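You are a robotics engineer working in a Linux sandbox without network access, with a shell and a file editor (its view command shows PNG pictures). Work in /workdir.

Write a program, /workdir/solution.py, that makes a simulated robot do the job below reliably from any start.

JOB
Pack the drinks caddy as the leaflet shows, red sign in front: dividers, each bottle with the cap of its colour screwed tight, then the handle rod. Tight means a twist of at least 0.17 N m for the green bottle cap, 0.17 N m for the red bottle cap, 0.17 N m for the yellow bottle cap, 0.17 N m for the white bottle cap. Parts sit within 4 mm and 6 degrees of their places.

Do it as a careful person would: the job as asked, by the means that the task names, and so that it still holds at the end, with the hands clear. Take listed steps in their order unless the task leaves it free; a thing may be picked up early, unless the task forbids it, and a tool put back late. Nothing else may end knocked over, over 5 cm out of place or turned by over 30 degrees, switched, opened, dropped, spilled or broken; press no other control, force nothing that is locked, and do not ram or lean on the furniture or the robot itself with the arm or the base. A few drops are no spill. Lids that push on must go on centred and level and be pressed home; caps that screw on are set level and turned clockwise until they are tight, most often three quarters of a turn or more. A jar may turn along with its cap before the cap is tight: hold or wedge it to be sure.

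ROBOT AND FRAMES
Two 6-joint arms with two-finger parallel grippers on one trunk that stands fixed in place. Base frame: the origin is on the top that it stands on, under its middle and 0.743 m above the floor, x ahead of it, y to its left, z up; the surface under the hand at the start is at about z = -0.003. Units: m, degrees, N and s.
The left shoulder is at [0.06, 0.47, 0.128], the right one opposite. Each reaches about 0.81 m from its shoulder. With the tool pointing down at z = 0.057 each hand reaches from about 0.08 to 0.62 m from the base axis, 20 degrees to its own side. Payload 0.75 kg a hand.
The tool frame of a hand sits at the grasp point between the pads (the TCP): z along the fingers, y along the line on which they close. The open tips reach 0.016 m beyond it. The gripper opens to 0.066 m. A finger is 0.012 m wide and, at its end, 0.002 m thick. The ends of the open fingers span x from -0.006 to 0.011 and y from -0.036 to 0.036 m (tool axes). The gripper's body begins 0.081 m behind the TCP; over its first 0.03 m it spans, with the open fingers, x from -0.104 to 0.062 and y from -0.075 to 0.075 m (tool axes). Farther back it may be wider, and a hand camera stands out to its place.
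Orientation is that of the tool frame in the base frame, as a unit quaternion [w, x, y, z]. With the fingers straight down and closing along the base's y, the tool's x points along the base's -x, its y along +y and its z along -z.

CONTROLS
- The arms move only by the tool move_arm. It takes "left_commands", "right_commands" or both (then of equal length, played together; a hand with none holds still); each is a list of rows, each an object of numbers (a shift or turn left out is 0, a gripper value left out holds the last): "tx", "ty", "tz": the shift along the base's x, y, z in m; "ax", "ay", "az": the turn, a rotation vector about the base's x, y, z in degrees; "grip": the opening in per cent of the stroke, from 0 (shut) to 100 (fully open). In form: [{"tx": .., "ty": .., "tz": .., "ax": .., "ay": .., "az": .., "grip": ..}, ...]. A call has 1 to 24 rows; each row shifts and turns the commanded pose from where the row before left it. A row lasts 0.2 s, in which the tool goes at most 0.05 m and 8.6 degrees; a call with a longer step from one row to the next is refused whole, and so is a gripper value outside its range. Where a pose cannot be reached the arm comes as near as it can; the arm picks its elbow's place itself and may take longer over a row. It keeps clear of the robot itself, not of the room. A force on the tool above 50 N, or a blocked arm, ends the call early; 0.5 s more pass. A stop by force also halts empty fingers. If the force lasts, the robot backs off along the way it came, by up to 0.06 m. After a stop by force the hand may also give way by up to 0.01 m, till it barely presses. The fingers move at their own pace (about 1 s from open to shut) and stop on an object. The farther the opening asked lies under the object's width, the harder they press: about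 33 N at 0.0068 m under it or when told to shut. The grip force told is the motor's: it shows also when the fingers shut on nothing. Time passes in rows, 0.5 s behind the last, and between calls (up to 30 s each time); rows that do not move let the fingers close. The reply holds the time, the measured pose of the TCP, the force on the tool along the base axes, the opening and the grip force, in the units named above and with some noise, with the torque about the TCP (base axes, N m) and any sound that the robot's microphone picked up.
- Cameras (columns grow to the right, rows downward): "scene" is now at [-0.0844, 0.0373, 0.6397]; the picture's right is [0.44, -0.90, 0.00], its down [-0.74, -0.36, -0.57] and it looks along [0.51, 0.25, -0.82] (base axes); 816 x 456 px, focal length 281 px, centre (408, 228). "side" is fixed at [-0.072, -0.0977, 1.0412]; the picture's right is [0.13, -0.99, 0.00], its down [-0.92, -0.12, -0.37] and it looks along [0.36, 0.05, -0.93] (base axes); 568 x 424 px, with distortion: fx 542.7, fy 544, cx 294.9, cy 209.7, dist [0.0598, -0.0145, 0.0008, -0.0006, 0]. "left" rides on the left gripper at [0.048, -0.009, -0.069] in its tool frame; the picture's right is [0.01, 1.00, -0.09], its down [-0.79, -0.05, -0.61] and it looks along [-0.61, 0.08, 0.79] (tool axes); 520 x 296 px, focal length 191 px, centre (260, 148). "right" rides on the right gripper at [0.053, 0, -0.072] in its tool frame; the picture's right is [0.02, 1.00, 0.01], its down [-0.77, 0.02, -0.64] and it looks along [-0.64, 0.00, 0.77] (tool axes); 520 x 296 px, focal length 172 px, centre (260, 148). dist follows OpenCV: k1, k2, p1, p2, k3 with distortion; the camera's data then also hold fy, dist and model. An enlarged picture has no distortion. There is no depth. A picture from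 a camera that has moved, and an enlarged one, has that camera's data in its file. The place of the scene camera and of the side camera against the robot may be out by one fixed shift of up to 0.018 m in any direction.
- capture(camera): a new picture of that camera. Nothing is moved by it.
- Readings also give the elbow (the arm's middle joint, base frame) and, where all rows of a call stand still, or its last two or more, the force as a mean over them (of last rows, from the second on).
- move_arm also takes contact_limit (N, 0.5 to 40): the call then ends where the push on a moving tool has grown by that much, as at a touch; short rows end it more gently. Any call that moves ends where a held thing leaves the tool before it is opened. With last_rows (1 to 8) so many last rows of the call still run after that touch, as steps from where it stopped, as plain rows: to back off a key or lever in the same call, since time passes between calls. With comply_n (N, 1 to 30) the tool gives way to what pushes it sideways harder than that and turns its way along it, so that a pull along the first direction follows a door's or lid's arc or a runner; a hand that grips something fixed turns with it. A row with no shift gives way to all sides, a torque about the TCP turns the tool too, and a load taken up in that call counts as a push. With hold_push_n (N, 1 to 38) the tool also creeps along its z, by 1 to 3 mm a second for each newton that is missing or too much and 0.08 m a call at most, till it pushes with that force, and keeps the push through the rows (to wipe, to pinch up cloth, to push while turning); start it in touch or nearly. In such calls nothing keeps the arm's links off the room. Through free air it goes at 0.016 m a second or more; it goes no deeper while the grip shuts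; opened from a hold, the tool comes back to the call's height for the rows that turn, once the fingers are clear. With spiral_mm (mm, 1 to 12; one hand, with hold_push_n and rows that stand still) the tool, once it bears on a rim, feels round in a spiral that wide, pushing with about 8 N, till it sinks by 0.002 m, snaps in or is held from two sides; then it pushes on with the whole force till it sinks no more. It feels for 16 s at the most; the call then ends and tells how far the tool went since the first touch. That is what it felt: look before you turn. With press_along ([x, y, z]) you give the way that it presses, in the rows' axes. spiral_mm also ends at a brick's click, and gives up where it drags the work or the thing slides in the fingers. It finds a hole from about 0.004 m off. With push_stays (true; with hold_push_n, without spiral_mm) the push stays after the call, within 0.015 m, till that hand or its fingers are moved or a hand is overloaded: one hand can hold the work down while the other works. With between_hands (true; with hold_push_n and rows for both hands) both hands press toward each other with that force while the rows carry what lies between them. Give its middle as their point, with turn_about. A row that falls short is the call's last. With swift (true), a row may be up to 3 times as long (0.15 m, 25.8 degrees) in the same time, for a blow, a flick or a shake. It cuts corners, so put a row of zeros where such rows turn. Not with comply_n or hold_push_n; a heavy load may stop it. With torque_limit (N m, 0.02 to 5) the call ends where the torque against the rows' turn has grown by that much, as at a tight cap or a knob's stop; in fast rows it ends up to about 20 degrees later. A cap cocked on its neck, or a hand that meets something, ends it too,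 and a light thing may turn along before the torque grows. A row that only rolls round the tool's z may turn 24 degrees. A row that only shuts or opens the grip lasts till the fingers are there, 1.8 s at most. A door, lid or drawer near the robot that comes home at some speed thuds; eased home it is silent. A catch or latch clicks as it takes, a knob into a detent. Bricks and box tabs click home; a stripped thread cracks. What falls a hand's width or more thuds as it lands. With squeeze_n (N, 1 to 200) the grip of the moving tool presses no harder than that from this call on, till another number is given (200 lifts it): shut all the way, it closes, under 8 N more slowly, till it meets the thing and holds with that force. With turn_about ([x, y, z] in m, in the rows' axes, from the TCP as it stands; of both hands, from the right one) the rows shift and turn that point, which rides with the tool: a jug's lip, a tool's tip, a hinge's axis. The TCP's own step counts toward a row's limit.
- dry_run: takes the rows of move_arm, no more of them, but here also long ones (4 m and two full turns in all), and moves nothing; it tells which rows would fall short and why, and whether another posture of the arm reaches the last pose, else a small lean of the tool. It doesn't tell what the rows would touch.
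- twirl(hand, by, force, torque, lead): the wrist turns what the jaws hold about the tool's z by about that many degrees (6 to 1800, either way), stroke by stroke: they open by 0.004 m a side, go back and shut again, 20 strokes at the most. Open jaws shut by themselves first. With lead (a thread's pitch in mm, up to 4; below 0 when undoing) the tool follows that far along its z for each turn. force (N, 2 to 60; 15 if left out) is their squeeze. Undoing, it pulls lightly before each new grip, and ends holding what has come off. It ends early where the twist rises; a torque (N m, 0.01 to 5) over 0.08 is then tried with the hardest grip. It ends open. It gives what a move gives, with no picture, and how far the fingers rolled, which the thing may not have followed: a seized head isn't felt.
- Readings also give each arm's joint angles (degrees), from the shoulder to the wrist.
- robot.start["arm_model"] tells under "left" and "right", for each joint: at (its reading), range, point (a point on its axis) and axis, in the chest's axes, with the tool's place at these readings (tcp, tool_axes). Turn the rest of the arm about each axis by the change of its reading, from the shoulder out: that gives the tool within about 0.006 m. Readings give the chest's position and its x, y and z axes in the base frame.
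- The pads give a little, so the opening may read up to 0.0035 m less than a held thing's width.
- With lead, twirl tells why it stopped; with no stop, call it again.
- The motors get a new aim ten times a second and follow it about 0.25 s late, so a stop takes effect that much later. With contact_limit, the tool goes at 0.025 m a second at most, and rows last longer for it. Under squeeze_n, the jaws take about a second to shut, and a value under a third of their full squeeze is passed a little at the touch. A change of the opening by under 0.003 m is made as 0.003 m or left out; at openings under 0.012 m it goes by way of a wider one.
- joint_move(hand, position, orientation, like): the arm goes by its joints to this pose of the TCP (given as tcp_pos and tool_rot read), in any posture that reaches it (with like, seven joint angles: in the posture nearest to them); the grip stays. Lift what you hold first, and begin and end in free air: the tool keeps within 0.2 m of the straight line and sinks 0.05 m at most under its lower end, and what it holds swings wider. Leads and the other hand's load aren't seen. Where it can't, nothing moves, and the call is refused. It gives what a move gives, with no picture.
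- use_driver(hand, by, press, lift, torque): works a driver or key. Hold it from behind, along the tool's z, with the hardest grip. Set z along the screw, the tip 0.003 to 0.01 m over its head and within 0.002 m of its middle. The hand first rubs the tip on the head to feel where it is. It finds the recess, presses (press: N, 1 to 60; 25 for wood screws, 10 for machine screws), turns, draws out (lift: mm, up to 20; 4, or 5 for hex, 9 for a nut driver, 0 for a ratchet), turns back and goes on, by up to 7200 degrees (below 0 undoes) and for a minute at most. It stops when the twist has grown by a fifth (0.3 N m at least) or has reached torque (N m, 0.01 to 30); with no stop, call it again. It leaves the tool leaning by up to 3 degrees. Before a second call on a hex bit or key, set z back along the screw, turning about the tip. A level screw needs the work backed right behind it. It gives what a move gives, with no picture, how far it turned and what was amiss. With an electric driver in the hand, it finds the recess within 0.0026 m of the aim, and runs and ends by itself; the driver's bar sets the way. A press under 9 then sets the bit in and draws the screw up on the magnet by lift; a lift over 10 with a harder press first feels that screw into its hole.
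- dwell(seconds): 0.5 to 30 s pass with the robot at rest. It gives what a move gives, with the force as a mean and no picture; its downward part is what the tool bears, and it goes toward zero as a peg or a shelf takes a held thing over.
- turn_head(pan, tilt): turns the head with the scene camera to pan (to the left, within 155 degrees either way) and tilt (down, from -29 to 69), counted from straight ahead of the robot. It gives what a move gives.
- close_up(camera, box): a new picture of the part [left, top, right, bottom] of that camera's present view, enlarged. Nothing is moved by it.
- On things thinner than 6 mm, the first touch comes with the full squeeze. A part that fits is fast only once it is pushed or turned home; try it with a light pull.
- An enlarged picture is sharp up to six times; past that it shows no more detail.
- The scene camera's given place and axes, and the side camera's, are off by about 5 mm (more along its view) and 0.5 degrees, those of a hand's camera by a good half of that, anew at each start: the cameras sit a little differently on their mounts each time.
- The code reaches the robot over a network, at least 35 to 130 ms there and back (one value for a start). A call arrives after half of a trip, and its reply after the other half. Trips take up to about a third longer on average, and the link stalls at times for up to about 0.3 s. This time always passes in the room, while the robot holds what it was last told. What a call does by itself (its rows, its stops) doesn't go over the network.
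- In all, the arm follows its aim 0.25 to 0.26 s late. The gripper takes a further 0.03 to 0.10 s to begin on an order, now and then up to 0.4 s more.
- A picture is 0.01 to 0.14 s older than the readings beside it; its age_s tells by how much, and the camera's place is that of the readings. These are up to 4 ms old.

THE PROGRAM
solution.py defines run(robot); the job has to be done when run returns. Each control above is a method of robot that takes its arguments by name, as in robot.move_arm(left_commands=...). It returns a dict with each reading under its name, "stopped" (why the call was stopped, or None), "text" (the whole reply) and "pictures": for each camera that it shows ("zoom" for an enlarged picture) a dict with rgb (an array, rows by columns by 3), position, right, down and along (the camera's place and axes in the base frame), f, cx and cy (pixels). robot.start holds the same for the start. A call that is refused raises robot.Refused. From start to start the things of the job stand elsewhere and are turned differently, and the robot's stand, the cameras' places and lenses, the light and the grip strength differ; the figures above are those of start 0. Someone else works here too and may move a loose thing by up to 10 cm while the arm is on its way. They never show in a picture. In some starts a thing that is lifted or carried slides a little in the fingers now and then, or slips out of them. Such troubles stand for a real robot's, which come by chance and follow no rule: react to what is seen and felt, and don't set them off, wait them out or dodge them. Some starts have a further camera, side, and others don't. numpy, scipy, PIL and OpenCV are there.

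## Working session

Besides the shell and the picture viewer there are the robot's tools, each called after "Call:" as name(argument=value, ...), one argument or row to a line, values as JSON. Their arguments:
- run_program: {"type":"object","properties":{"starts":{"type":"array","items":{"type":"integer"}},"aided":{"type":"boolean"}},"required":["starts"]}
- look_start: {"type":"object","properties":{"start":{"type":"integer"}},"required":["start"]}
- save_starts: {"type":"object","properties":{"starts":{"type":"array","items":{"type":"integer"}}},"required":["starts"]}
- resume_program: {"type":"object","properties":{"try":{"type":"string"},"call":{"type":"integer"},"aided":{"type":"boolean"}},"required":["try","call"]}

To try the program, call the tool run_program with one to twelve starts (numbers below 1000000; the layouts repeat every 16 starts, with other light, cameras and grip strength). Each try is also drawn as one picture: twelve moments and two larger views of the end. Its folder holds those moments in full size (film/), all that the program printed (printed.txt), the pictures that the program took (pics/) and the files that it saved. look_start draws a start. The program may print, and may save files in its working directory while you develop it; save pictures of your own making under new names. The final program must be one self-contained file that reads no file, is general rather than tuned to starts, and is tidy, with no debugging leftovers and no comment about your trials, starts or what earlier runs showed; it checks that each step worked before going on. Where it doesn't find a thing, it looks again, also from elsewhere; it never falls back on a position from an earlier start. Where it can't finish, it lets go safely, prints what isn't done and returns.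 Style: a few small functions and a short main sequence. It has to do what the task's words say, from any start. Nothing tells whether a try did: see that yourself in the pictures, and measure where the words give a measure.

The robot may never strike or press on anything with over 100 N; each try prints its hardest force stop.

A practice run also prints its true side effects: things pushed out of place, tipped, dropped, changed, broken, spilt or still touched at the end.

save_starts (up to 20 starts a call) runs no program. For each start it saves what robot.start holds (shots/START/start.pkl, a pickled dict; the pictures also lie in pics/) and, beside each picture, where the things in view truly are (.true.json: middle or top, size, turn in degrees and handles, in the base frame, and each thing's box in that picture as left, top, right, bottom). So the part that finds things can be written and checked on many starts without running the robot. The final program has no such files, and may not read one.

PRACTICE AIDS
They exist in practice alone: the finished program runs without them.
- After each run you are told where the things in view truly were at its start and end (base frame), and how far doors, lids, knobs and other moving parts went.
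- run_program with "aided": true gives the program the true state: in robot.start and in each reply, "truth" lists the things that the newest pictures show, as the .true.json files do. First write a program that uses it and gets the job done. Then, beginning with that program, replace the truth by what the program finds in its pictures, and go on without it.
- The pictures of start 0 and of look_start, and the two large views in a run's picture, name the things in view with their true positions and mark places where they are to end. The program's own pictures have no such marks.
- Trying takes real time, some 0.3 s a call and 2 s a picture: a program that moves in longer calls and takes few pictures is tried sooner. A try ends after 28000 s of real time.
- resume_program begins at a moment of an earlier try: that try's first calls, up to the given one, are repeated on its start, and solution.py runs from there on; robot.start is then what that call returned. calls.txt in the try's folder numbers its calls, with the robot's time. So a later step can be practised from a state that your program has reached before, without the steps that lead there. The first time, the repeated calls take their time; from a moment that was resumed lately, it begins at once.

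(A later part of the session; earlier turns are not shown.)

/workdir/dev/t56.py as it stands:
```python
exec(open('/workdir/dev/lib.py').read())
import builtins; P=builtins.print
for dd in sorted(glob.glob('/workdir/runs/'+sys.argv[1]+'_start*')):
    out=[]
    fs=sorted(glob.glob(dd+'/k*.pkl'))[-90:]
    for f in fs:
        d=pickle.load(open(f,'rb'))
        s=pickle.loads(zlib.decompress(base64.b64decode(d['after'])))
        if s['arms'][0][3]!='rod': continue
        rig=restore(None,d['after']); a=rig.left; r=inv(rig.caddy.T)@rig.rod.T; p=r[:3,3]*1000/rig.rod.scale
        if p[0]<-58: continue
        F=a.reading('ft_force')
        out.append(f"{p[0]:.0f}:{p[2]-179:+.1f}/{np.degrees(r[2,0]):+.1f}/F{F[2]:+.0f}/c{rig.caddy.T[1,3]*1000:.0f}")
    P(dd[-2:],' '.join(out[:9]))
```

View /workdir/w/m.png

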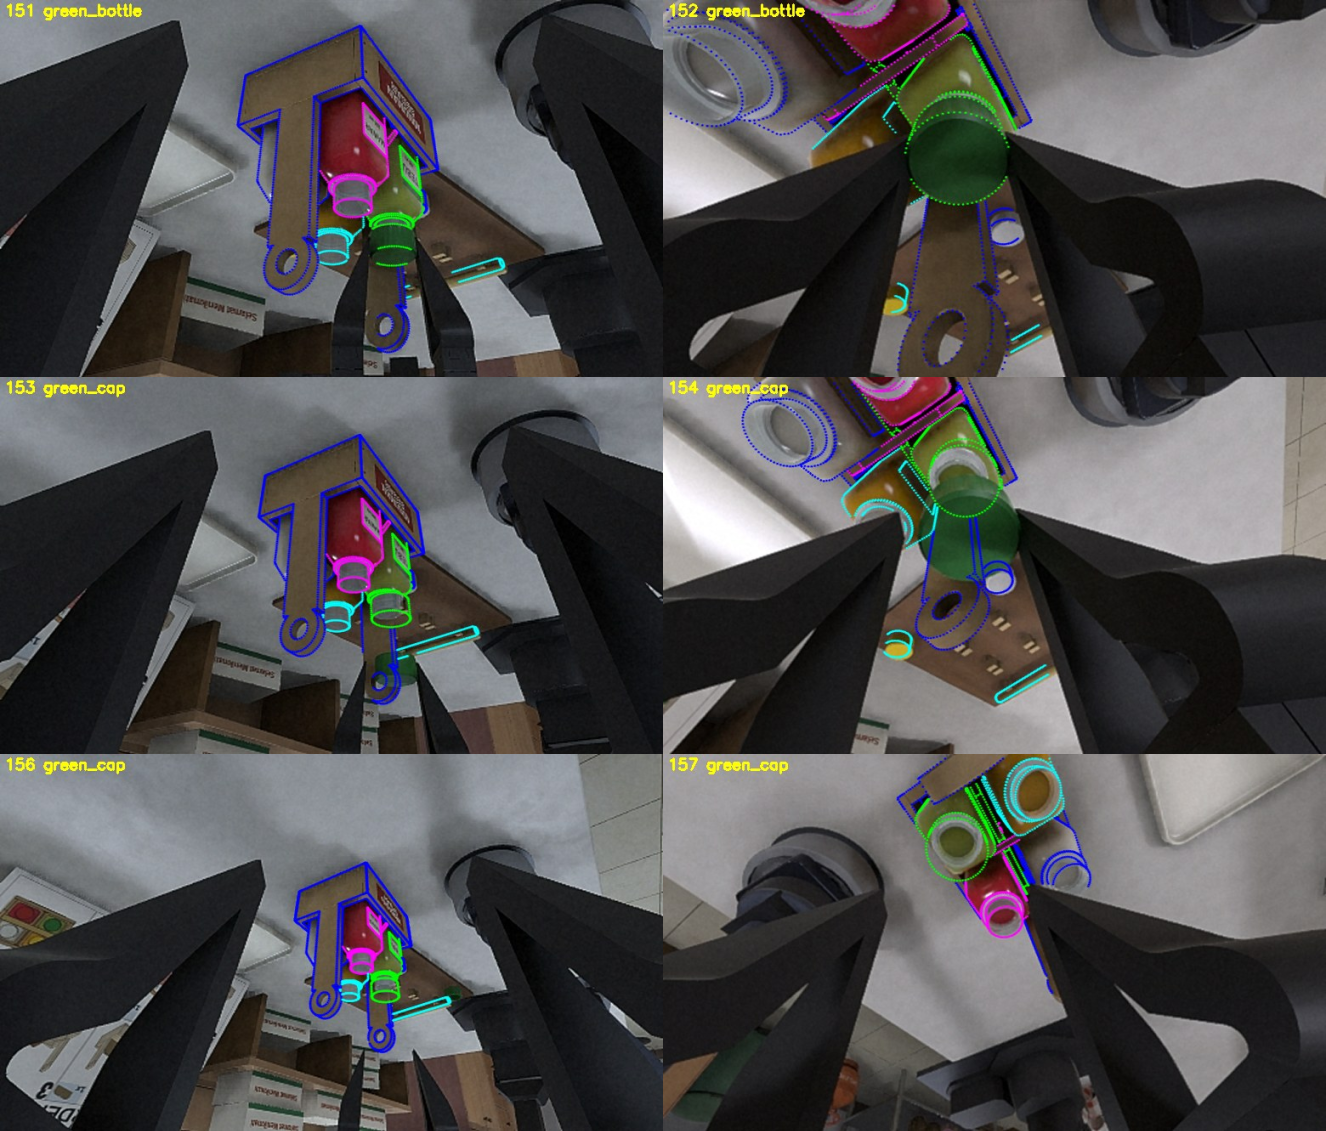

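```bash
cd /workdir; cat src/f_planning.py; cat src/e_finding.py; sed -n '/^class Placed/,$p' src/a_geometry.py src/b_shapes.py | head -50
```

```text
# ---------------------------------------------------------------- planning

CRASH = 1000
LEAFLET_LEAN = 0.4


def leeway(rig, arm, T):
    """The arm's slack at a pose, or less if the hand is near the table or the leaflet that leans behind the parts."""
    x, _, z = apply(T, [PINCH, *HAND_CORNERS]).T
    return min(arm.slack(T), (z[1:].min() - rig.table - 0.024) / 0.03, (rig.back + LEAFLET_LEAN * z - x).min() / 0.03)


def clearances(rig, T, opening, load=None, ignore=None):
    """The room in mm between each part and a hand at T with its load."""
    tool = Placed(T)
    moving = [Body("", hand_shape(round(opening)), carrier=tool)]
    moving += [Body("", load.shape, load.seat, load.scale, tool)] if load else []
    return np.array([min(body.distance(part) for body in moving) for part in rig.known()
                     if not part.rides(ignore) and not part.rides(load)] + [ROOMY])


def leg_cost(rig, arm, start, goal, bound=CRASH):
    """The length of a straight move, plus penalties for passing near things or the ends of the arm's range, or high with a load."""
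    cost, widest = norm(gap(start, goal)[0]), -np.inf
    for T in arm.line(start, goal, 0.01):
        room = clearances(rig, T, arm.opening, arm.load)
        low = (apply(T, arm.pivot()[:3, 3])[2] - rig.table) / MM - 5
        cost += 0.75 * (np.maximum(1 - np.r_[room, low] / ROOMY, 0) ** 3).sum() + CRASH * (room < np.minimum(widest - 4, 3)).any()
        cost += 10 * max(0.2 - leeway(rig, arm, T), 0) + 1.5 * max(T[0, 3] - 0.45, 0)
        cost += max(low - 120, 0) * MM if arm.load and arm.load.shape in (BOTTLE, LONG, SHORT) else 0
        widest = np.maximum(widest, room)
        if cost > bound:
            break
    return cost


def detours(rig, arm, T):
    """Ways (cost, poses) from a pose into the open: up or aside, and from there on toward the arm's own side."""
    sides = ((0, 0), (-0.06, 0), (0.06, 0), (-0.11, 0), (0.11, 0), (0, 0.1 * arm.side))
    ends = [nudged(T, (*side, up)) for up in (0, 0.04, 0.09, 0.14) for side in sides]
    ways = sorted(((leg_cost(rig, arm, T, end), [end]) for end in ends), key=lambda way: way[0])
    return ways + [(cost + leg_cost(rig, arm, end, far), [end, far]) for cost, (end,) in ways[:8]
                   for far in [nudged(end, (0, 0.18 * arm.side, 0))]]


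def travel(rig, arm, goal):
    """Go to a pose by the cheapest way: straight, or by a detour at either end."""
    best, stops = leg_cost(rig, arm, arm.T, goal), []
    if best > norm(gap(arm.T, goal)[0]) + 0.1:
        ways = [(a + b + norm(gap(A[-1], B[-1])[0]), a + b, A, B)
                for (a, A), (b, B) in product(detours(rig, arm, arm.T), detours(rig, arm, goal))]
        for least, ends, A, B in sorted(ways, key=lambda way: way[0]):
            cost = ends + leg_cost(rig, arm, A[-1], B[-1], min(best, CRASH) - ends) if least < 0.9 * best else best
            if cost < best:
                best, stops = cost, A + B[::-1]
    if best > CRASH:
        raise Trouble(f"there is no free way for the {arm.name} hand")
    for T in (*stops, goal):
        if norm(np.r_[arm.miss(T)]) > 12 or T is goal:
            arm.reach(T, 0.02 if arm.load else 0.03)


def grasp(part, point, azimuth, tilt):
    """The pose of the tool, in the part's frame, that pinches one of its points."""
    return part.at(point, rot(0, 0, azimuth) @ rot(0, tilt, 0) @ DOWN) @ pose(-PINCH)


def ease(rig, arm, T, opening, part):
    """How comfortable a hand pose is: below 0 it is out of reach or collides, 1 is all that can be asked.

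    Each grip that has failed there halves it.
    """
    slack = min(leeway(rig, arm, T), arm.slack(raised(T, 0.08)) + 0.1, arm.slack(along(T, -0.06)) + 0.1)
    failures = sum(norm(shift) < 0.01 and norm(turn) < 35 for shift, turn in (gap(F, T) for F in arm.failures))
    return slack if slack < 0 else min(2 * slack, 1, clearances(rig, T, opening, ignore=part).min() / 15) / 2 ** failures


def choose(rig, arms, part, grasps, goals, opening):
    """The best (merit, arm, grasp, goal) to take a part from where it is to one of the goals.

    The first arm is taken if it does well enough.
    """
    options = []
    for arm in arms:
        if any(option[0] > 0.3 for option in options):
            break
        rated = {}
        for hold, bonus in grasps:
            T = part.T @ hold
            here = ease(rig, arm, T, opening, part) + 0.2
            bonus -= 0.0005 * norm(gap(arm.T, T)[1]) + 0.1 * norm(gap(arm.T, T)[0])
            for goal in goals if here > 0 else ():
                key = tuple((goal.T @ hold).round(3).flat)
                there = rated[key] = rated.get(key) or ease(rig, arm, goal.T @ hold, opening - 6, part)
                options.append((min(here, there) + 0.1 * (here + there) + bonus, arm, hold, goal))
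    return max(options, key=lambda option: option[0], default=(-1, None, None, None))


# ---------------------------------------------------------------- finding the parts

ZONE = ((-0.1, 0.6), (-0.39, 0.45))
IN_SIGHT = np.array([(0.1, -0.2, 0), (0.1, 0.42, 0), (0.35, -0.36, 0), (0.56, -0.22, 0.15), (0.52, 0.42, 0.05)])
CLOSE_BY = grid((-0.1, 0.25), (-0.39, 0.39), (0,))
TINTS = {"caddy": (0.14, 0.23), "long divider": (0.13, 0.21), "short divider": (0.24, 0.27), "rod": (0.11, 0.27),
         "green cap": (-0.48, 0.43), "red cap": (0.83, 0), "yellow cap": (0.13, 0.88), "white cap": (0, -0.04),
         "green bottle": (-0.06, 0.52), "red bottle": (0.9, -0.27), "yellow bottle": (0.25, 0.9),
         "white bottle": (0.01, -0.02)}
KINDS = {"caddy": CADDY, "bottle": BOTTLE, "cap": CAP, "long divider": LONG, "short divider": SHORT, "rod": ROD}
YAW_STEP = {BOTTLE: 15, CAP: 180}
REST_HEIGHT = {CADDY: 0, BOTTLE: 5 * MM, ROD: 25 * MM}
FALLEN = {BOTTLE: ((19, 90, 0), (24, 90, 90)), ROD: ((-10, 0, 0), (-18, 0, 0)),  # height of the middle, tilt, roll
          **dict.fromkeys((LONG, SHORT), ((2, 90, 0), (9, 102, 0), (12, 72, 0), (25, 45, 0)))}


def freedom(body, slide, sink, turn):
    """Standard deviations of the pose of a body at rest."""
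    tilt = turn if body.fallen() else min(turn, 3) if body.shape is ROD else 0.1
    return [slide, slide, sink, tilt, tilt, turn * (body.shape is not CAP)]


def tint_error(tints, name, palest=0.7):
    """How far tints are from a part's own, which may look paler or deeper."""
    own = np.array(TINTS[name])
    return norm(tints - np.clip(tints @ own / (own @ own), palest, 1.6)[..., None] * own, axis=-1)


def coloured_points(shape):
    """Where a shape shows its colour: a bottle does on its shoulder."""
    return shape.skin[abs(shape.skin[:, 2] - 94) < 8] if shape is BOTTLE else shape.skin


def colour_of(view, body, others):
    return view.tint(body.world(coloured_points(body.shape)), [body, *others])


def wrong_colour(rig, view, part):
    """Whether another part of the same shape is seen in its place."""
    tint = colour_of(view, part, rig.known())
    errors = {other: tint_error(tint, other.name, 0.35) for other in rig.parts.values() if other.shape is part.shape}
    return errors[part] > min(errors.values()) + 0.15


def postures(part, fallen):
    """The poses in which a part may rest on the origin."""
    return np.array([pose(R=rot(0, 0, yaw)) for yaw in range(0, 180, YAW_STEP.get(part.shape, 5))]
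                    + [part.at((0, 0, height), rot(0, 0, yaw) @ rot(tilt, 0, 0) @ rot(0, 0, roll)) @ part.at(-part.shape.middle)
                       for height, tilt, roll in FALLEN.get(part.shape, ()) if fallen for yaw in range(0, 360, 8)])


def proposals(view, part, poses, height, others, count):
    """Bodies in those poses, anywhere in the zone, where the picture has the part's edges and colour."""
    shape, scale, tile, rows = part.shape, part.scale, 0.14, []
    colour = np.exp(-0.5 * (tint_error(view.tints(), part.name) / (0.06 + 0.08 * norm(TINTS[part.name]))) ** 2)
    skin = np.random.default_rng(0).choice(coloured_points(shape), 40)
    offsets = grid(*[np.arange(-tile / 2, tile / 2, 5 * MM)] * 2, (0, ))
    motions = motions_of(Placed(np.eye(4)), np.c_[offsets / MM, 0 * offsets])
    for middle in grid(*(np.arange(low + tile / 2, high + tile / 3, tile) for low, high in ZONE), (height,)):
        for n, T in enumerate(poses):
            trial = Body("", shape, pose(middle) @ T, scale)
            coloured = view.sample(colour[None], 0, trial.world(skin), motions)
            near = np.flatnonzero(coloured > 0.15)
            if len(near):
                scores = Outline(view, [trial], count=100).scores(motions[near], view.closeness(3))
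                scores = scores * view.contains(trial.bounds()).mean() + 0.3 * np.minimum(coloured[near], 0.6)
                rows += [(scores[k], *(middle + offsets[near[k]]), n) for k in peaks(scores, offsets[near], 0.025, 5)]
    rows, found = np.reshape(rows, (-1, 5)), []
    looks = np.array([[*np.outer(T[:3, 0], T[:3, 0]).flat, *T[:3, 2]] for T in poses])
    for place in rows[peaks(rows[:, 0], rows[:, 1:4], 0.02, 8 * count), 1:4]:
        here = rows[norm(rows[:, 1:4] - place, axis=1) < 0.012]
        best = here[peaks(here[:, 0], looks[np.int32(here[:, 4])], 0.64, 4 if shape is BOTTLE else 1)]
        found.append([Body("", shape, pose(row[1:4]) @ poses[int(row[4])], scale) for row in best])
    found = [bodies for bodies in found if in_sight(view, bodies[0], others) > 0.5 and not overlaps(bodies[0], others, 6)]
    return sum(found[:count], [])


def overlaps(body, others, depth=2.3):
    """Whether it lies within another body. Thin parts stand well apart."""
    points = body.world(np.vstack([body.shape.skin, body.shape.corners.mean(0)]))
    return any(other.shape.distance(other.local(points)) < (3 if {body.shape, other.shape} == {LONG, SHORT} else -depth)
               for other in others)


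def in_sight(view, body, others):
    """The share of a body's outline that is in the picture and behind nothing else."""
    shape, eye = body.shape, body.local(view.T[:3, 3])
    return len(view.edges(body, others)) / max(np.sum(~shape.hides(eye, shape.points[shape.outline(eye)])), 1)


def merit(view, body, others):
    """How much a body at its pose looks like the part that it is named for."""
    share = fit([view], [body], {body: freedom(body, 2, 1, 2)}, others, (1.5, 1))[body]
    return share * min(1, 0.5 + in_sight(view, body, others)) - tint_error(colour_of(view, body, others), body.name)


def oddness(rig, body):
    """What speaks against a place: it is behind the work, or a close look has not shown the part there."""
    disproved = any(norm(body.T[:3, 3] - place) < 0.02 for place in rig.parts[body.name].disproved)
    return 3 * max(body.bounds()[:, 0].max() - rig.back, 0) + 0.3 * disproved


def locate(rig, view, wanted, least):
    """Search a picture for parts of one shape, and tell them by colour. The first one found gives the scale."""
    shape, first = wanted[0].shape, not rig.known()
    others = [other for other in rig.known() if not any(other.rides(part) for part in wanted)]
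    height = rig.table + REST_HEIGHT.get(shape, 8 * MM)
    trials = [Body(part.name, shape, body.T, part.scale * size) for part in wanted
              for body in proposals(view, part, postures(part, rig.retries), height, others, 4 - first + rig.retries)
              for size in ((0.94, 1, 1.06) if first else (1,))]
    for body in trials * (2 if shape is CADDY else 1):
        search(body, freedom(body, 3, 2, 5), [view], [body], others)
        fit([view], [body], {body: freedom(body, 3, 2, 4)}, others, scale_sd=0.03 * first)
    for _ in wanted:
        merits = {body: merit(view, body, others) - oddness(rig, body) for body in trials if not overlaps(body, others)}
        best = max(merits, key=merits.get, default=None)
        if not best or merits[best] < least:
            return False
        part = rig.parts[best.name]
        part.carrier, part.T, part.scale, part.known = None, best.T, best.scale, True
        others, trials = [*others, part], [body for body in trials if body.name != best.name]
    return True


def face_sign(view, caddy):
    """Turn the caddy's frame so that its -y wall is the one with the red sign."""
    if caddy.local(view.T[:3, 3])[1] > 0:
        caddy.T = nudged(caddy.T, turn=(0, 0, 180))
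    red_green, green_blue = view.tint(caddy.world(grid(span(36, 6), (-57.3,), range(15, 42, 4))), [caddy])
    if red_green - green_blue < 0.08:
        caddy.T = nudged(caddy.T, turn=(0, 0, 180))


def find_missing(rig, view, least):
    for shape in KINDS.values():
        missing = [part for part in rig.parts.values() if part.shape is shape and not part.known]
        if missing and (shape is CADDY or rig.caddy.known):
            for part in missing:
                part.scale = rig.caddy.scale
            locate(rig, view, missing, least)
            if shape is CADDY and rig.caddy.known:
                face_sign(view, rig.caddy)
            if shape is BOTTLE and len(missing) == 4 and len(rig.known()) > 3:
                rig.back = max(part.T[0, 3] for part in rig.known()) + 0.05


def find_caddy(rig):
    """Find the caddy and what it holds, also if it was moved: by the head camera, or by a hand's that has stood still."""
    def sighting(arm, margin, widths):
        caddy.T = start
        view = rig.view(caddy.bounds(margin), arm)
        return match(caddy, freedom(caddy, 5, 0.2, 2.5), [view], rig.packed(), rig.known(), widths) - 0.08 * bool(arm), caddy.T

    caddy, start, still = rig.caddy, rig.caddy.T, [arm for arm in rig.arms if arm.doubt()[0] < 1]
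    for arm in rig.arms:
        arm.seen = np.eye(4)
    for margin, widths in ((30, (1, 2)), (130, (4, 8, 10))):
        share, caddy.T = max((sighting(arm, margin, widths) for arm in (None, *still)), key=lambda s: s[0])
        if share > 0.45:
            return
    caddy.T, view = start, rig.view(IN_SIGHT)
    if not locate(rig, view, [caddy], 0.33):
        raise Trouble("the caddy cannot be found")
    face_sign(view, caddy)


def recheck(rig, shape):
    """See by the head camera whether any loose part of a shape has been moved."""
    loose = [part for part in rig.known() if part.shape is shape and not part.carrier]
    view = loose and rig.view(IN_SIGHT)
    for part in loose:
        twin, others = Body(part.name, shape, part.T, part.scale), [other for other in rig.known() if other is not part]
        search(twin, freedom(twin, 3, 2, 5), [view], [twin], others)
        if in_sight(view, twin, others) > 0.3 and merit(view, twin, others) < 0.3:
            locate(rig, view, [part], 0.5)


class Placed:
    """Something with a pose T. It may ride on a carrier, and then keeps its seat on that."""

    def __init__(self, seat, carrier=None):
        self.seat, self.carrier = seat, carrier

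    @property
    def T(self):
        return self.carrier.T @ self.seat if self.carrier else self.seat

    @T.setter
    def T(self, T):
        self.seat = inv(self.carrier.T) @ T if self.carrier else T

    def ride(self, carrier):
        self.carrier, self.T = carrier, self.T

    def rides(self, thing):
        return self is thing or bool(self.carrier and self.carrier.rides(thing))

    def hinge(self, rider):
        """The frame in which a rider's small shifts and turns are told."""
        return pose(rider.T[:3, 3], self.T[:3, :3])

    def frame(self):
        return self.carrier.hinge(self) if self.carrier else pose(self.T[:3, 3])


# ---------------------------------------------------------------- shapes (mm, at scale 1)

ROOMY = 45


class Shape:
    """Convex solids and sample points on their edges. Marks add edges but hide nothing.

    It goes into its place along its way, tip first. Aliases are motions after which it looks much the same.
    """

    def __init__(self, solids, marks=(), spacing=2.0, crease=0.8, way=(0, 0, -1), tip=(0, 0, 0), aliases=()):
        self.way, self.tip, self.aliases = np.array(way), tip, aliases
        hulls = [ConvexHull(points) for points in [*solids, *marks]]
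        self.planes = [np.unique(h.equations.round(5), axis=0) for h in hulls[:len(solids)]]
        self.corners = np.vstack(solids)
        self.middle, self.radius = (self.corners.min(0) + self.corners.max(0)) / 2, norm(np.ptp(self.corners, axis=0)) / 2
        self.skin = np.vstack([self.surface(h) for h in hulls[:len(solids)]])
        rows = np.vstack([self.edge_rows(h, k, spacing) for k, h in enumerate(hulls)])
        points, n1, n2, owner = rows[:, :3], rows[:, 6:9], rows[:, 9:12], rows[:, 13]
        mark, sharp = owner >= len(solids), (n1 * n2).sum(1) < crease
        a, b, c = (self.inside(points + 0.1 * (i * n1 + j * n2), owner) & ~mark
```

```bash
cd /workdir; sed -e 's/if p\[0\]<-58: continue/if p[0]>-58 or p[0]<-175: continue/; s/\[-90:\]/[-130:]/; s#{p\[2\]-179:+.1f}/{np.degrees(r\[2,0\]):+.1f}#{p[1]+(-69-p[0] if p[0]>-150 else 83)*r[1,0]:+.1f},{p[2]-179+(-69-p[0] if p[0]>-150 else 83)*r[2,0]:+.1f}/{np.degrees(r[1,0]):+.0f},{np.degrees(r[2,0]):+.0f}#' dev/t56.py > dev/t57.py; OMP_NUM_THREADS=1 python3 dev/t57.py 051 > w/a.txt & OMP_NUM_THREADS=1 python3 dev/t57.py 048 > w/b.txt; wait; cat w/a.txt w/b.txt; OMP_NUM_THREADS=1 python3 dev/t57.py 050
```

```text
72 -168:+5.2,-4.3/+1,-2/F-1/c-39 -159:+0.9,-0.2/+0,-0/F-2/c-39 -142:+0.6,+2.1/-0,+1/F-2/c-39 -142:+0.8,+1.5/+0,+0/F-2/c-39 -129:+0.7,+0.2/-0,-0/F-2/c-39 -129:+0.7,-0.0/-0,-0/F-2/c-39 -108:+1.1,+0.6/+0,-0/F-3/c-39 -108:+1.3,+0.6/+0,-0/F-3/c-39 -85:+0.4,-0.3/+0,-1/F-3/c-39
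73 -166:+2.1,+0.4/+1,-0/F-2/c-39 -159:+2.2,+0.1/-0,-0/F-3/c-39 -142:+0.9,-0.5/+0,-1/F-2/c-39 -141:+1.1,-0.1/+0,-1/F-2/c-39 -126:+0.0,+0.3/-0,+0/F-2/c-39 -125:+0.2,+0.6/-0,+0/F-2/c-39 -104:+1.4,+0.2/+0,-0/F-3/c-39 -104:+1.4,+0.2/+0,-0/F-3/c-39 -84:+0.9,+0.3/+0,+0/F-3/c-39
74 -169:-0.6,+0.4/+0,-0/F-1/c-38 -159:-0.5,+0.9/-0,+0/F-1/c-38 -142:-0.4,-0.7/-0,-1/F-2/c-38 -142:-0.3,-0.7/-0,-0/F-2/c-38 -133:-0.2,-0.5/+0,-0/F-2/c-38 -133:-0.1,-0.1/+0,+0/F-2/c-38 -111:-0.4,+0.2/+0,-0/F-3/c-38 -111:-0.5,+0.2/+0,-0/F-3/c-38 -87:-0.5,+0.7/-0,+0/F-4/c-38
75 -168:-0.6,-0.7/+0,+0/F-2/c-41 -158:-1.6,+0.6/-0,+0/F-4/c-41 -142:+0.8,-0.4/-0,-0/F-3/c-40 -141:+0.8,-0.5/-0,-0/F-3/c-40 -125:+1.4,-0.1/-0,-1/F-3/c-41 -125:+1.4,-0.1/-0,-1/F-3/c-40 -107:+0.9,-0.4/+0,-0/F-3/c-41 -107:+0.8,-0.6/+0,-0/F-3/c-40 -86:+1.4,+0.8/+0,-0/F-3/c-41
76 
77 -166:+0.1,-0.8/+0,-0/F-2/c-37 -157:+1.3,+0.6/-0,+0/F-1/c-37 -144:+0.5,-0.2/+0,-0/F-2/c-37 -145:+0.5,-0.3/+0,-0/F-2/c-37 -131:+0.1,+0.4/-0,+0/F-3/c-37 -132:+0.3,+0.3/-0,+0/F-3/c-37 -107:-0.0,+0.6/+0,+0/F-4/c-37 -107:+0.0,+0.7/+0,+0/F-4/c-37 -86:-0.4,+0.6/-0,-0/F-2/c-37
78 -166:+0.1,+0.0/+0,-0/F-2/c-40 -144:+0.3,+1.1/-0,+0/F-2/c-40 -144:+0.1,+1.3/-0,+0/F-2/c-40 -144:+0.1,+1.3/-0,+0/F-2/c-40 -124:+1.0,-0.5/-0,-0/F-3/c-40 -124:+0.9,-0.8/-0,-1/F-3/c-40 -104:+0.1,+0.6/+0,+0/F-5/c-40 -104:+0.1,+0.7/+0,+0/F-5/c-40 -83:-0.4,+0.8/-0,+0/F-2/c-40
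79 -166:+0.2,+0.1/+0,-0/F-3/c-40 -158:+0.8,-0.3/+0,-0/F-4/c-39 -143:+0.5,+0.3/-0,-0/F-2/c-40 -143:+0.5,+0.4/-0,-0/F-2/c-39 -123:+0.9,-0.3/+0,-0/F-2/c-40 -122:+0.7,+0.5/+0,-0/F-2/c-39 -107:+0.7,+0.8/-0,-0/F-3/c-39 -107:+0.7,+0.8/-0,-0/F-3/c-39 -84:+1.3,+0.2/+0,-0/F-3/c-39
80 -165:-0.2,+1.2/+0,-0/F-2/c-39 -157:+0.2,+1.1/-0,+0/F-1/c-39 -144:-0.4,+0.4/-0,-0/F-2/c-39 -144:-0.3,+0.5/-0,+0/F-2/c-39 -125:-0.2,+0.5/+0,+0/F-2/c-39 -125:-0.1,+0.7/+0,+0/F-2/c-39 -106:-0.4,+0.2/-0,+0/F-2/c-38 -106:-0.3,+0.3/+0,-0/F-2/c-39 -86:-0.4,+0.5/-0,+0/F-3/c-39
81 -165:+0.3,+1.3/+0,-1/F-2/c-40 -158:+0.0,-1.0/+0,-0/F-2/c-40 -143:-0.3,-0.5/+0,-0/F-2/c-40 -143:-0.4,-0.5/+0,-0/F-2/c-40 -121:+0.2,+0.4/-0,-0/F-4/c-40 -121:+0.2,+0.5/-0,-0/F-4/c-40 -102:+0.2,+0.9/-0,+0/F-3/c-40 -102:+0.3,+0.9/-0,+0/F-3/c-40 -83:+0.9,+0.5/+0,+0/F-3/c-40
82 -169:+2.7,+0.1/+0,-0/F-2/c-39 -157:+1.0,+1.1/+0,+0/F-1/c-39 -142:+0.9,-0.1/+0,-0/F-2/c-39 -142:+0.9,-0.2/+0,-0/F-2/c-39 -128:-0.2,+0.7/+0,+0/F-4/c-39 -128:-0.2,+0.8/+0,+0/F-4/c-39 -107:+1.0,+0.8/-0,-0/F-3/c-39 -107:+1.2,+1.1/-0,+0/F-3/c-39 -86:+0.4,-0.2/-0,-1/F-2/c-39
83 -167:+1.0,-1.9/+0,-1/F-3/c-39 -165:+1.5,+0.3/+1,-1/F-3/c-49 -159:+1.4,-0.9/+1,-1/F-4/c-72 -169:-0.4,+0.8/-0,-0/F+0/c-72 -164:+0.7,+1.8/+0,+0/F-2/c-72 -156:+0.6,+1.1/+0,+0/F-3/c-73 -143:+0.5,+0.5/-0,-1/F-4/c-72 -143:+0.6,+0.3/-0,-1/F-4/c-72 -122:+1.1,-0.1/+0,-0/F-2/c-72
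60 -164:-0.7,+0.9/+0,-0/F-1/c-41 -156:-2.6,-0.0/-0,-0/F-1/c-41 -144:-0.5,-0.3/+0,-0/F-2/c-41 -144:-0.5,-0.3/+0,-0/F-2/c-41 -130:+0.3,+0.9/+0,+0/F-3/c-40 -130:+0.3,+0.8/+0,+0/F-3/c-40 -110:-0.2,+0.5/+0,-0/F-1/c-41 -110:-0.1,+0.2/+0,-0/F-1/c-41 -86:-0.9,-0.4/+0,+0/F-1/c-41
61 -166:+3.2,-0.4/+1,-0/F-2/c-38 -157:+1.9,-1.5/+0,-0/F-1/c-38 -144:+0.5,+0.2/-0,+0/F-3/c-38 -144:+0.4,+0.1/-1,+0/F-3/c-38 -128:+1.0,-0.4/+0,+0/F-1/c-38 -128:+0.8,-0.4/-0,+0/F-1/c-38 -109:+0.9,+0.8/+0,-0/F-3/c-38 -110:+1.1,+0.9/+0,+0/F-3/c-38 -85:+1.3,-0.3/+0,-0/F-2/c-38
62 -166:+1.0,+0.3/-0,+0/F-3/c-37 -159:+0.5,+0.2/-0,-0/F-4/c-37 -143:+0.5,+0.3/-0,-0/F-3/c-37 -143:+0.6,+0.3/-0,-0/F-3/c-37 -125:+0.8,+0.1/+0,+0/F-1/c-37 -125:+0.9,+0.7/-0,+0/F-1/c-37 -105:-0.3,-0.4/+0,-0/F-2/c-37 -105:-0.2,-0.4/-0,-0/F-2/c-37 -82:-0.5,+0.6/+0,+0/F-3/c-37
63 -165:+1.1,-1.3/+1,-1/F-3/c-40 -157:+0.9,-0.4/+0,-0/F-2/c-40 -145:-0.7,-0.3/-0,-0/F-2/c-39 -144:-0.5,-0.4/-0,-0/F-2/c-39 -126:+0.8,-0.0/+0,-0/F-2/c-39 -126:+0.9,+0.1/+0,-0/F-2/c-39 -105:+1.2,+0.1/+0,+0/F-3/c-40 -105:+1.3,+0.0/+0,+0/F-3/c-40 -85:+0.6,-0.2/-0,+0/F-3/c-40
64 -167:+2.4,+1.0/+0,+1/F-2/c-35 -159:+1.9,+0.8/+0,+0/F-2/c-35 -144:+1.8,+1.7/+0,+1/F-2/c-35 -144:+1.7,+1.7/-0,+1/F-2/c-35 -136:+1.1,-0.0/-0,+0/F-2/c-35 -165:+0.9,+0.2/+0,+0/F-2/c-40 -158:+0.3,-0.3/+0,-0/F-2/c-40 -143:+0.0,-0.3/-0,-0/F-3/c-40 -143:+0.0,-0.4/-0,-0/F-3/c-40
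65 -166:+0.7,-1.5/+0,-0/F-2/c-46 -156:+0.5,+0.1/+0,+0/F-3/c-46 -145:+0.4,+0.4/+0,+0/F-0/c-46 -145:+0.5,+0.3/+0,+0/F-0/c-46 -123:+0.5,+1.3/+0,+1/F-2/c-46 -123:+0.5,+1.4/-0,+1/F-2/c-46 -105:+0.0,-0.1/-0,+1/F+1/c-46 -105:+0.1,-0.1/-0,+1/F+1/c-46 -85:+0.5,+0.0/+0,+0/F-2/c-46
66 -164:+4.3,+1.5/+2,-0/F-3/c-38 -155:+0.2,-0.6/+0,-1/F-2/c-38 -141:+1.1,-0.2/+0,-0/F-2/c-38 -141:+1.2,+0.0/+0,-0/F-2/c-38 -127:+1.0,+0.8/-0,+0/F-3/c-38 -127:+1.1,+0.7/-0,+1/F-3/c-38 -108:+1.0,-0.3/-0,-0/F-0/c-38 -108:+1.0,-0.3/-0,-0/F-0/c-38 -85:+1.3,-0.2/+0,-0/F-2/c-38
67 
68 -168:+0.1,-0.5/-0,+0/F-3/c-50 -157:-1.2,-0.3/-0,-0/F-2/c-50 -142:+1.1,+0.7/+0,+0/F-4/c-50 -143:+1.2,+0.5/+0,+0/F-4/c-50 -129:+0.1,+1.1/+0,+1/F-3/c-50 -129:+0.1,+1.0/+0,+0/F-3/c-50 -109:+0.8,-0.5/+1,-0/F-2/c-50 -109:+0.9,-0.3/+1,-0/F-2/c-50 -84:-0.6,+0.2/+0,-0/F-2/c-50
69 -167:+0.7,-1.6/-0,+0/F-1/c-38 -158:+0.9,+0.5/+0,+0/F-2/c-38 -141:+0.7,-0.5/-0,+0/F-3/c-38 -141:+0.5,-0.3/-0,+0/F-3/c-38 -132:+0.4,+0.8/+0,+0/F-2/c-38 -132:+0.4,+0.9/+0,+0/F-2/c-38 -111:-0.4,+0.3/+0,+0/F-2/c-38 -110:-0.2,+0.8/+0,+0/F-2/c-38 -86:+0.3,+0.6/-0,+0/F-2/c-38
70 -168:-0.5,-0.3/-0,+0/F-3/c-37 -157:-0.7,-0.8/-0,-0/F-2/c-37 -142:-0.2,+0.4/+0,+0/F-2/c-37 -142:-0.2,+0.4/-0,+0/F-2/c-37 -124:-0.4,+0.1/+0,+0/F-3/c-37 -123:-0.5,+1.2/-0,+0/F-3/c-37 -105:-0.6,+0.8/+0,+0/F+1/c-37 -105:-0.5,+1.1/+0,+1/F+1/c-37 -86:-0.0,-0.6/+0,+0/F-2/c-37
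71 -165:+0.2,-1.4/-0,+0/F-3/c-39 -157:-0.4,-0.4/-0,-0/F-2/c-39 -141:+0.7,-0.1/+0,-0/F-2/c-39 -142:+0.7,-0.0/+0,-0/F-2/c-39 -129:+0.4,+0.4/+0,+1/F-2/c-39 -129:+0.4,+0.5/-0,+1/F-2/c-39 -108:+0.7,+0.4/-0,+0/F-2/c-39 -108:+0.9,+0.5/-0,+0/F-2/c-39 -87:+0.9,+0.2/-0,+0/F-1/c-39
67 -167:-0.8,+2.8/+0,-2/F+2/c-39 -156:-0.6,+0.9/-0,+0/F-2/c-39 -145:+1.0,-0.1/+0,-0/F-2/c-39 -145:+1.0,+0.0/-0,-0/F-2/c-39 -124:+0.3,+0.5/-0,-0/F-3/c-39 -123:+0.4,+0.9/-0,+0/F-3/c-39 -109:-0.4,+0.6/+0,-0/F-2/c-39 -167:+1.3,-0.0/+0,-0/F-2/c-40 -157:+0.6,-0.2/-0,-0/F-2/c-39
```

```bash
cd /workdir; awk '/CHECKPOINT 19/,0' runs/051_start83/log.txt | cut -c1-330 | head -20; echo; awk '/CHECKPOINT 19/,0' runs/051_start80/log.txt | cut -c1-330 | sed -n 22,80p
```

```text
CHECKPOINT 19 1646 time 1724.6
choose rod 0.90 left at [-25.63   0.     1.07] z [ 0.34  0.   -0.94] x [-0.01  0.94 -0.34] 0.0s
ALIAS rod [-23.89   2.26  -0.22] [ 0.   -0.    0.02]
#1654 v260 look left rod 0.88  corr [  2.75  10.5  -20.17] [ 1.32 -0.21  1.41] 1s
choose rod 0.97 left at [-25.63   0.     1.07] z [ 0.34  0.   -0.94] x [-0.01  0.94 -0.34] 0.0s
#1656 v261 look left rod 0.89  corr [0.59 0.71 0.73] [ 0.01 -0.33  0.35] 1s
   #1661 feed True 9.8,0.2,-21.9 F2.2 | 6.1,-0.5,-17.6 F2.1 | 4.1,-0.4,-11.4 F3.0 | 1.9,-0.7,-5.5 F3.2 | 0.4,1.0,0.3 F2.2 turn [ 0.11  0.06 -0.04]
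grip 12.6
#1667 v263 look left caddy 0.68 load 0.75 est [-199.49    2.85  201.07   -1.24] corr [ 0.7  -3.15 10.99] [-0.74  1.53 -1.46] 2s
   #1673 feed True 0.9,-14.5,-10.2 F1.2 | -0.6,-10.4,-6.1 F0.4 | -0.1,-6.4,-0.2 F-0.5 | 0.1,-4.9,4.5 F3.3 | 1.5,-1.6,3.0 F4.1 | 0.5,0.1,1.7 F8.7 turn [-0.2   0.19  0.52]
#1675 v265 look left caddy 0.67 load 0.78 est [-177.94    0.98  190.94    0.04] corr [0.81 0.13 1.41] [ 0.9  -0.18  0.44] 2s
   #1678 feed True -1.5,-7.2,2.8 F9.2 | -3.0,-2.2,-0.6 F8.0 | -3.2,0.8,-0.8 F9.0 turn [ 0.26  0.06 -0.66]
#1680 v267 look left caddy 0.67 load 0.78 est [-176.15   -0.07  192.33    1.06] corr [ 0.06 -0.42  0.66] [ 0.24  0.11 -0.08] 3s
   #1686 feed True 0.3,-17.2,0.3 F9.7 | 0.5,-14.4,0.7 F8.2 | 0.6,-10.6,0.7 F8.7 | 0.7,-6.5,0.3 F10.2 | -0.1,-2.0,-0.3 F10.1 | -0.8,1.3,0.1 F9.6 turn [-0.09 -0.03 -0.29]
ALIAS rod [ 0.03 -5.99 -0.45] [ 0.02 -0.01 -0.01]
#1688 v269 look left caddy 0.67 load 0.75 est [-169.29    0.64  191.6     0.58] corr [ 0.27 -0.08  1.14] [ 0.2 -0.2  0.1] 3s
   #1691 feed True 2.5,14.4,0.5 F5.6 | 2.3,6.2,-1.2 F4.1 | 0.2,-0.3,-1.0 F6.0 turn [ 0.22 -0.12  0.06]
#1693 v271 look left caddy 0.68 load 0.78 est [-180.99   -0.37  192.16   -0.02] corr [-0.15 -0.25  0.02] [ 0.04  0.01 -0.03] 3s
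   #1696 feed True 0.3,-2.7,-0.3 F1.1 | 1.6,-1.1,0.2 F4.8 | -0.7,2.6,-0.9 F4.7 turn [ 0.22  0.1  -0.32]
#1698 v273 look left caddy 0.66 load 0.79 est [-175.01    0.38  192.73    0.23] corr [ 0.2  -0.69  0.32] [-0.04  0.12 -0.1 ] 2s

#1747 v269 look left caddy 0.75 load 0.78 est [-107.76   -0.31  182.92    0.02] corr [0.04 0.05 0.24] [ 0.01 -0.07  0.09] 4s
   #1752 feed True -0.3,-16.6,0.1 F6.2 | -0.1,-12.9,0.6 F4.6 | 0.0,-9.3,0.1 F5.1 | -0.1,-4.9,-0.3 F5.8 | -0.0,-0.6,0.3 F5.9 turn [ 0.01 -0.24  0.02]
#1754 v271 look left caddy 0.74 load 0.81 est [-87.3   -0.36 182.99  -0.15] corr [-0.48 -0.14  0.19] [-0.16  0.11 -0.07] 3s
#1756 v273 look left caddy 0.74 load 0.82 est [-87.18  -0.38 183.    -0.13] corr [-0.04 -0.08  0.08] [0.03 0.01 0.01] 4s
   #1762 feed True 0.2,-18.0,0.4 F5.6 | -1.0,-13.8,-0.1 F6.1 | -0.3,-10.6,0.1 F4.5 | -0.0,-6.2,-0.2 F6.2 | -0.3,-1.7,-0.5 F6.5 | -0.3,2.0,-0.3 F6.2 turn [ 0.04 -0.07 -0.04]
#1764 v275 look left caddy 0.73 load 0.77 est [-63.92   0.05 183.25  -0.09] corr [-0.3  -0.51  0.12] [-0.12  0.01 -0.08] 3s
choose rod 0.59 left at [33.65  0.    1.02] z [ 0.5   0.   -0.87] x [ 0.01  0.86 -0.51] 0.0s
#1774 v277 look left rod 0.77  corr [-1.5  -0.09 -0.93] [-0.18  0.22  0.57] 4s
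choose rod 0.63 left at [33.65  0.    1.02] z [ 0.5   0.   -0.87] x [ 0.02  0.86 -0.51] 0.0s
#1778 v279 look left rod 0.78  corr [-0.98 -0.3  -0.32] [-0.04  0.24 -0.26] 2s
   #1784 feed True -0.1,-12.2,-23.7 F2.9 | 1.0,-10.8,-16.4 F1.8 | -0.3,-7.2,-12.3 F2.1 | 0.1,-4.1,-7.6 F3.4 | 0.1,-2.5,0.0 F2.4 | 1.4,0.6,4.4 F2.7 turn [-0.63 -0.03  0.04]
settle 6 [-0.9  0.5 -0.3] from [ 1.4  0.6  4.4 -0.6 -0.   0. ]
grip 12.6
#1793 v281 look left caddy 0.70 load 0.80 est [-63.47   0.28 181.65   2.39] corr [-1.23 -0.4  -0.07] [-0.26 -0.08  0.08] 3s
   #1798 feed True 0.7,-11.3,-0.1 F5.4 | -0.2,-8.2,-2.7 F8.9 | -1.3,-5.1,-1.2 F8.3 | -1.8,-1.1,-0.9 F9.7 | -2.1,1.5,-0.5 F8.0 turn [ 0.06 -0.18 -0.01]
#1800 v283 look left caddy 0.69 load 0.78 est [-62.18   0.12 183.64   0.2 ] corr [-0.22  0.23  0.39] [ 0.33  0.05 -0.37] 3s
   #1806 feed True 0.4,-20.6,-0.5 F9.6 | 0.4,-16.0,-1.1 F9.7 | 0.8,-10.8,-1.6 F7.3 | -0.0,-6.4,-1.0 F7.5 | 0.6,-1.2,-0.6 F6.6 | -0.1,1.9,-1.0 F8.2 turn [ 0.07  0.11 -0.03]
#1808 v285 look left caddy 0.70 load 0.82 est [-38.11   0.09 184.11  -0.2 ] corr [-0.67 -0.56 -0.23] [-0.   -0.33  0.49] 2s
   #1811 feed True 0.1,-5.7,0.5 F8.0 | 0.2,-1.2,0.2 F7.4 | -0.2,1.1,-0.4 F7.8 turn [-0.09  0.13 -0.43]
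ALIAS rod [-0.07 -5.82 -0.26] [ 0.01 -0.01 -0.02]
#1813 v287 look left caddy 0.69 load 0.79 est [-20.77  -0.43 184.21   0.44] corr [-0.26 -0.05  0.65] [-0.03 -0.29  0.09] 3s
   #1815 feed True 0.1,-3.6,0.2 F7.3 | -0.6,1.0,-0.5 F7.4 turn [ 0.26  0.11 -0.08]
#1817 v289 look left caddy 0.70 load 0.79 est [-12.42   0.08 183.19   0.1 ] corr [-0.49 -0.64  0.26] [ 0.13 -0.1  -0.04] 3s
#1819 v291 look left caddy 0.69 load 0.79 est [-12.24  -0.   183.22   0.06] corr [-0.17 -0.31  0.  ] [ 0.08 -0.03  0.01] 4s
   #1823 feed True 0.2,-9.1,0.5 F7.2 | -0.3,-4.5,-0.0 F10.3 | -0.7,-2.3,-0.3 F10.1 | -1.2,2.4,-0.4 F10.1 turn [ 0.13 -0.18 -0.16]
ALIAS rod [ 0.2   9.01 -0.01] [-0.01 -0.09 -0.15]
#1825 v293 look left caddy 0.70 load 0.79 est [-11.7    0.13 183.39  -0.31] corr [-0.3  -0.42  0.14] [ 0.1   0.16 -0.16] 3s
#1830 v295 look left rod 0.76  corr [ 1.08  0.23 -0.31] [-0.    0.08  0.26] 3s
Trouble: the rod is not centred.
#1837 v296 caddy [192.13 -61.23  -1.08] -90.0 moved [ 0.84 -2.27 -0.09] [-0.12 -0.02  1.06] None
choose rod 1.18 left at [-99.43   0.     1.02] z [ 0.17  0.   -0.98] x [ 0.    0.98 -0.18] 0.1s
#1841 v298 look left rod 0.65  corr [4.22 0.56 0.95] [-0.53 -0.15  1.32] 2s
choose rod 1.21 left at [-99.43   0.     1.02] z [ 0.17  0.   -0.98] x [ 0.    0.98 -0.18] 0.0s
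#1844 v300 look left rod 0.70  corr [-0.27 -0.12 -0.18] [ 0.31 -0.11 -0.16] 2s
   #1850 feed True 0.0,-3.3,-26.9 F2.8 | 0.5,-4.2,-20.7 F3.2 | 0.1,-2.9,-15.5 F2.7 | -0.3,-2.2,-8.5 F2.6 | 0.8,-0.1,-3.9 F2.6 | -0.5,0.5,1.1 F2.7 turn [ 0.02 -0.01  0.08]
#1852 v302 look left caddy 0.70  corr [-0.33  0.12  0.  ] [ 0.11  0.06 -0.33] 2s
   #1858 feed True -0.7,-13.6,4.4 F4.5 | -0.2,-10.0,1.6 F7.0 | 0.7,-6.9,1.2 F6.7 | 0.6,-4.0,0.3 F2.3 | -0.3,-1.5,0.5 F6.5 | -1.1,1.3,-0.6 F7.2 turn [0.15 0.02 0.01]
#1860 v304 look left caddy 0.71  corr [-0.22 -0.37  0.1 ] [-0.13 -0.13  0.04] 2s
   #1861 feed True 0.7,0.8,0.2 F6.9 turn [-0.07  0.03 -0.12]
   #1863 feed True 1.4,3.8,5.2 F7.7 | 1.7,-2.2,3.0 F9.0 turn [-0.64 -0.17  0.37]
ALIAS rod [  0.6  -11.76  -0.38] [-0.    0.    0.03]
#1867 v306 look left rod 0.57  corr [0.38 0.21 0.77] [0.11 0.1  0.29] 3s
Trouble: the rod is not centred.
#1874 v307 caddy [192.29 -61.27  -1.2 ] -90.0 moved [-0.05 -0.13 -0.08] [-0.05 -0.02  0.08] None
choose rod 1.18 right at [99.43 -0.    1.02] z [-0.17  0.   -0.98] x [ 0.   -0.99 -0.17] 0.0s
#1878 v309 look right rod 0.55  corr [4.14 4.08 2.83] [2.45 0.55 0.18] 2s
choose rod 1.21 right at [99.43 -0.    1.02] z [-0.17  0.   -0.98] x [ 0.   -0.99 -0.17] 0.0s
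#1881 v311 look right rod 0.62  corr [-0.34 -0.4  -1.16] [-0.46  0.16 -0.16] 4s
   #1887 feed True -1.4,4.7,-27.0 F4.2 | 0.1,3.5,-19.5 F3.3 | 0.6,2.2,-14.0 F2.6 | 0.6,1.9,-8.6 F3.4 | -0.2,-0.1,-2.4 F3.8 | -0.5,-0.1,0.7 F3.5 turn [-0.02  0.01  0.12]
#1889 v313 look right caddy 0.71  corr [-0.2   0.06  0.86] [-0.12  0.08 -0.2 ] 2s
   #1891 feed True 1.1,3.5,5.3 F5.8 | 1.0,0.8,3.6 F3.7 turn [ 0.26 -0.37  0.23]
#1893 v315 look right caddy 0.72  corr [ 0.08  0.35 -0.05] [-0.11 -0.07  0.07] 3s
   #1895 feed True -0.3,1.9,0.0 F4.2 | -0.0,-0.2,-0.4 F5.6 turn [-0.12  0.2  -0.03]
   #1897 feed True -1.1,-5.5,0.5 F6.8 | -0.3,1.5,-0.5 F5.9 turn [-0.04 -0.23  0.25]
#1901 v317 look right rod 0.71  corr [-0.83  0.51  0.51] [ 0.02 -0.03  0.19] 2s
DONE est [ -1.59   0.45 181.23  -0.01] 252s
CHECKPOINT 20 1901 time 2004.3
```

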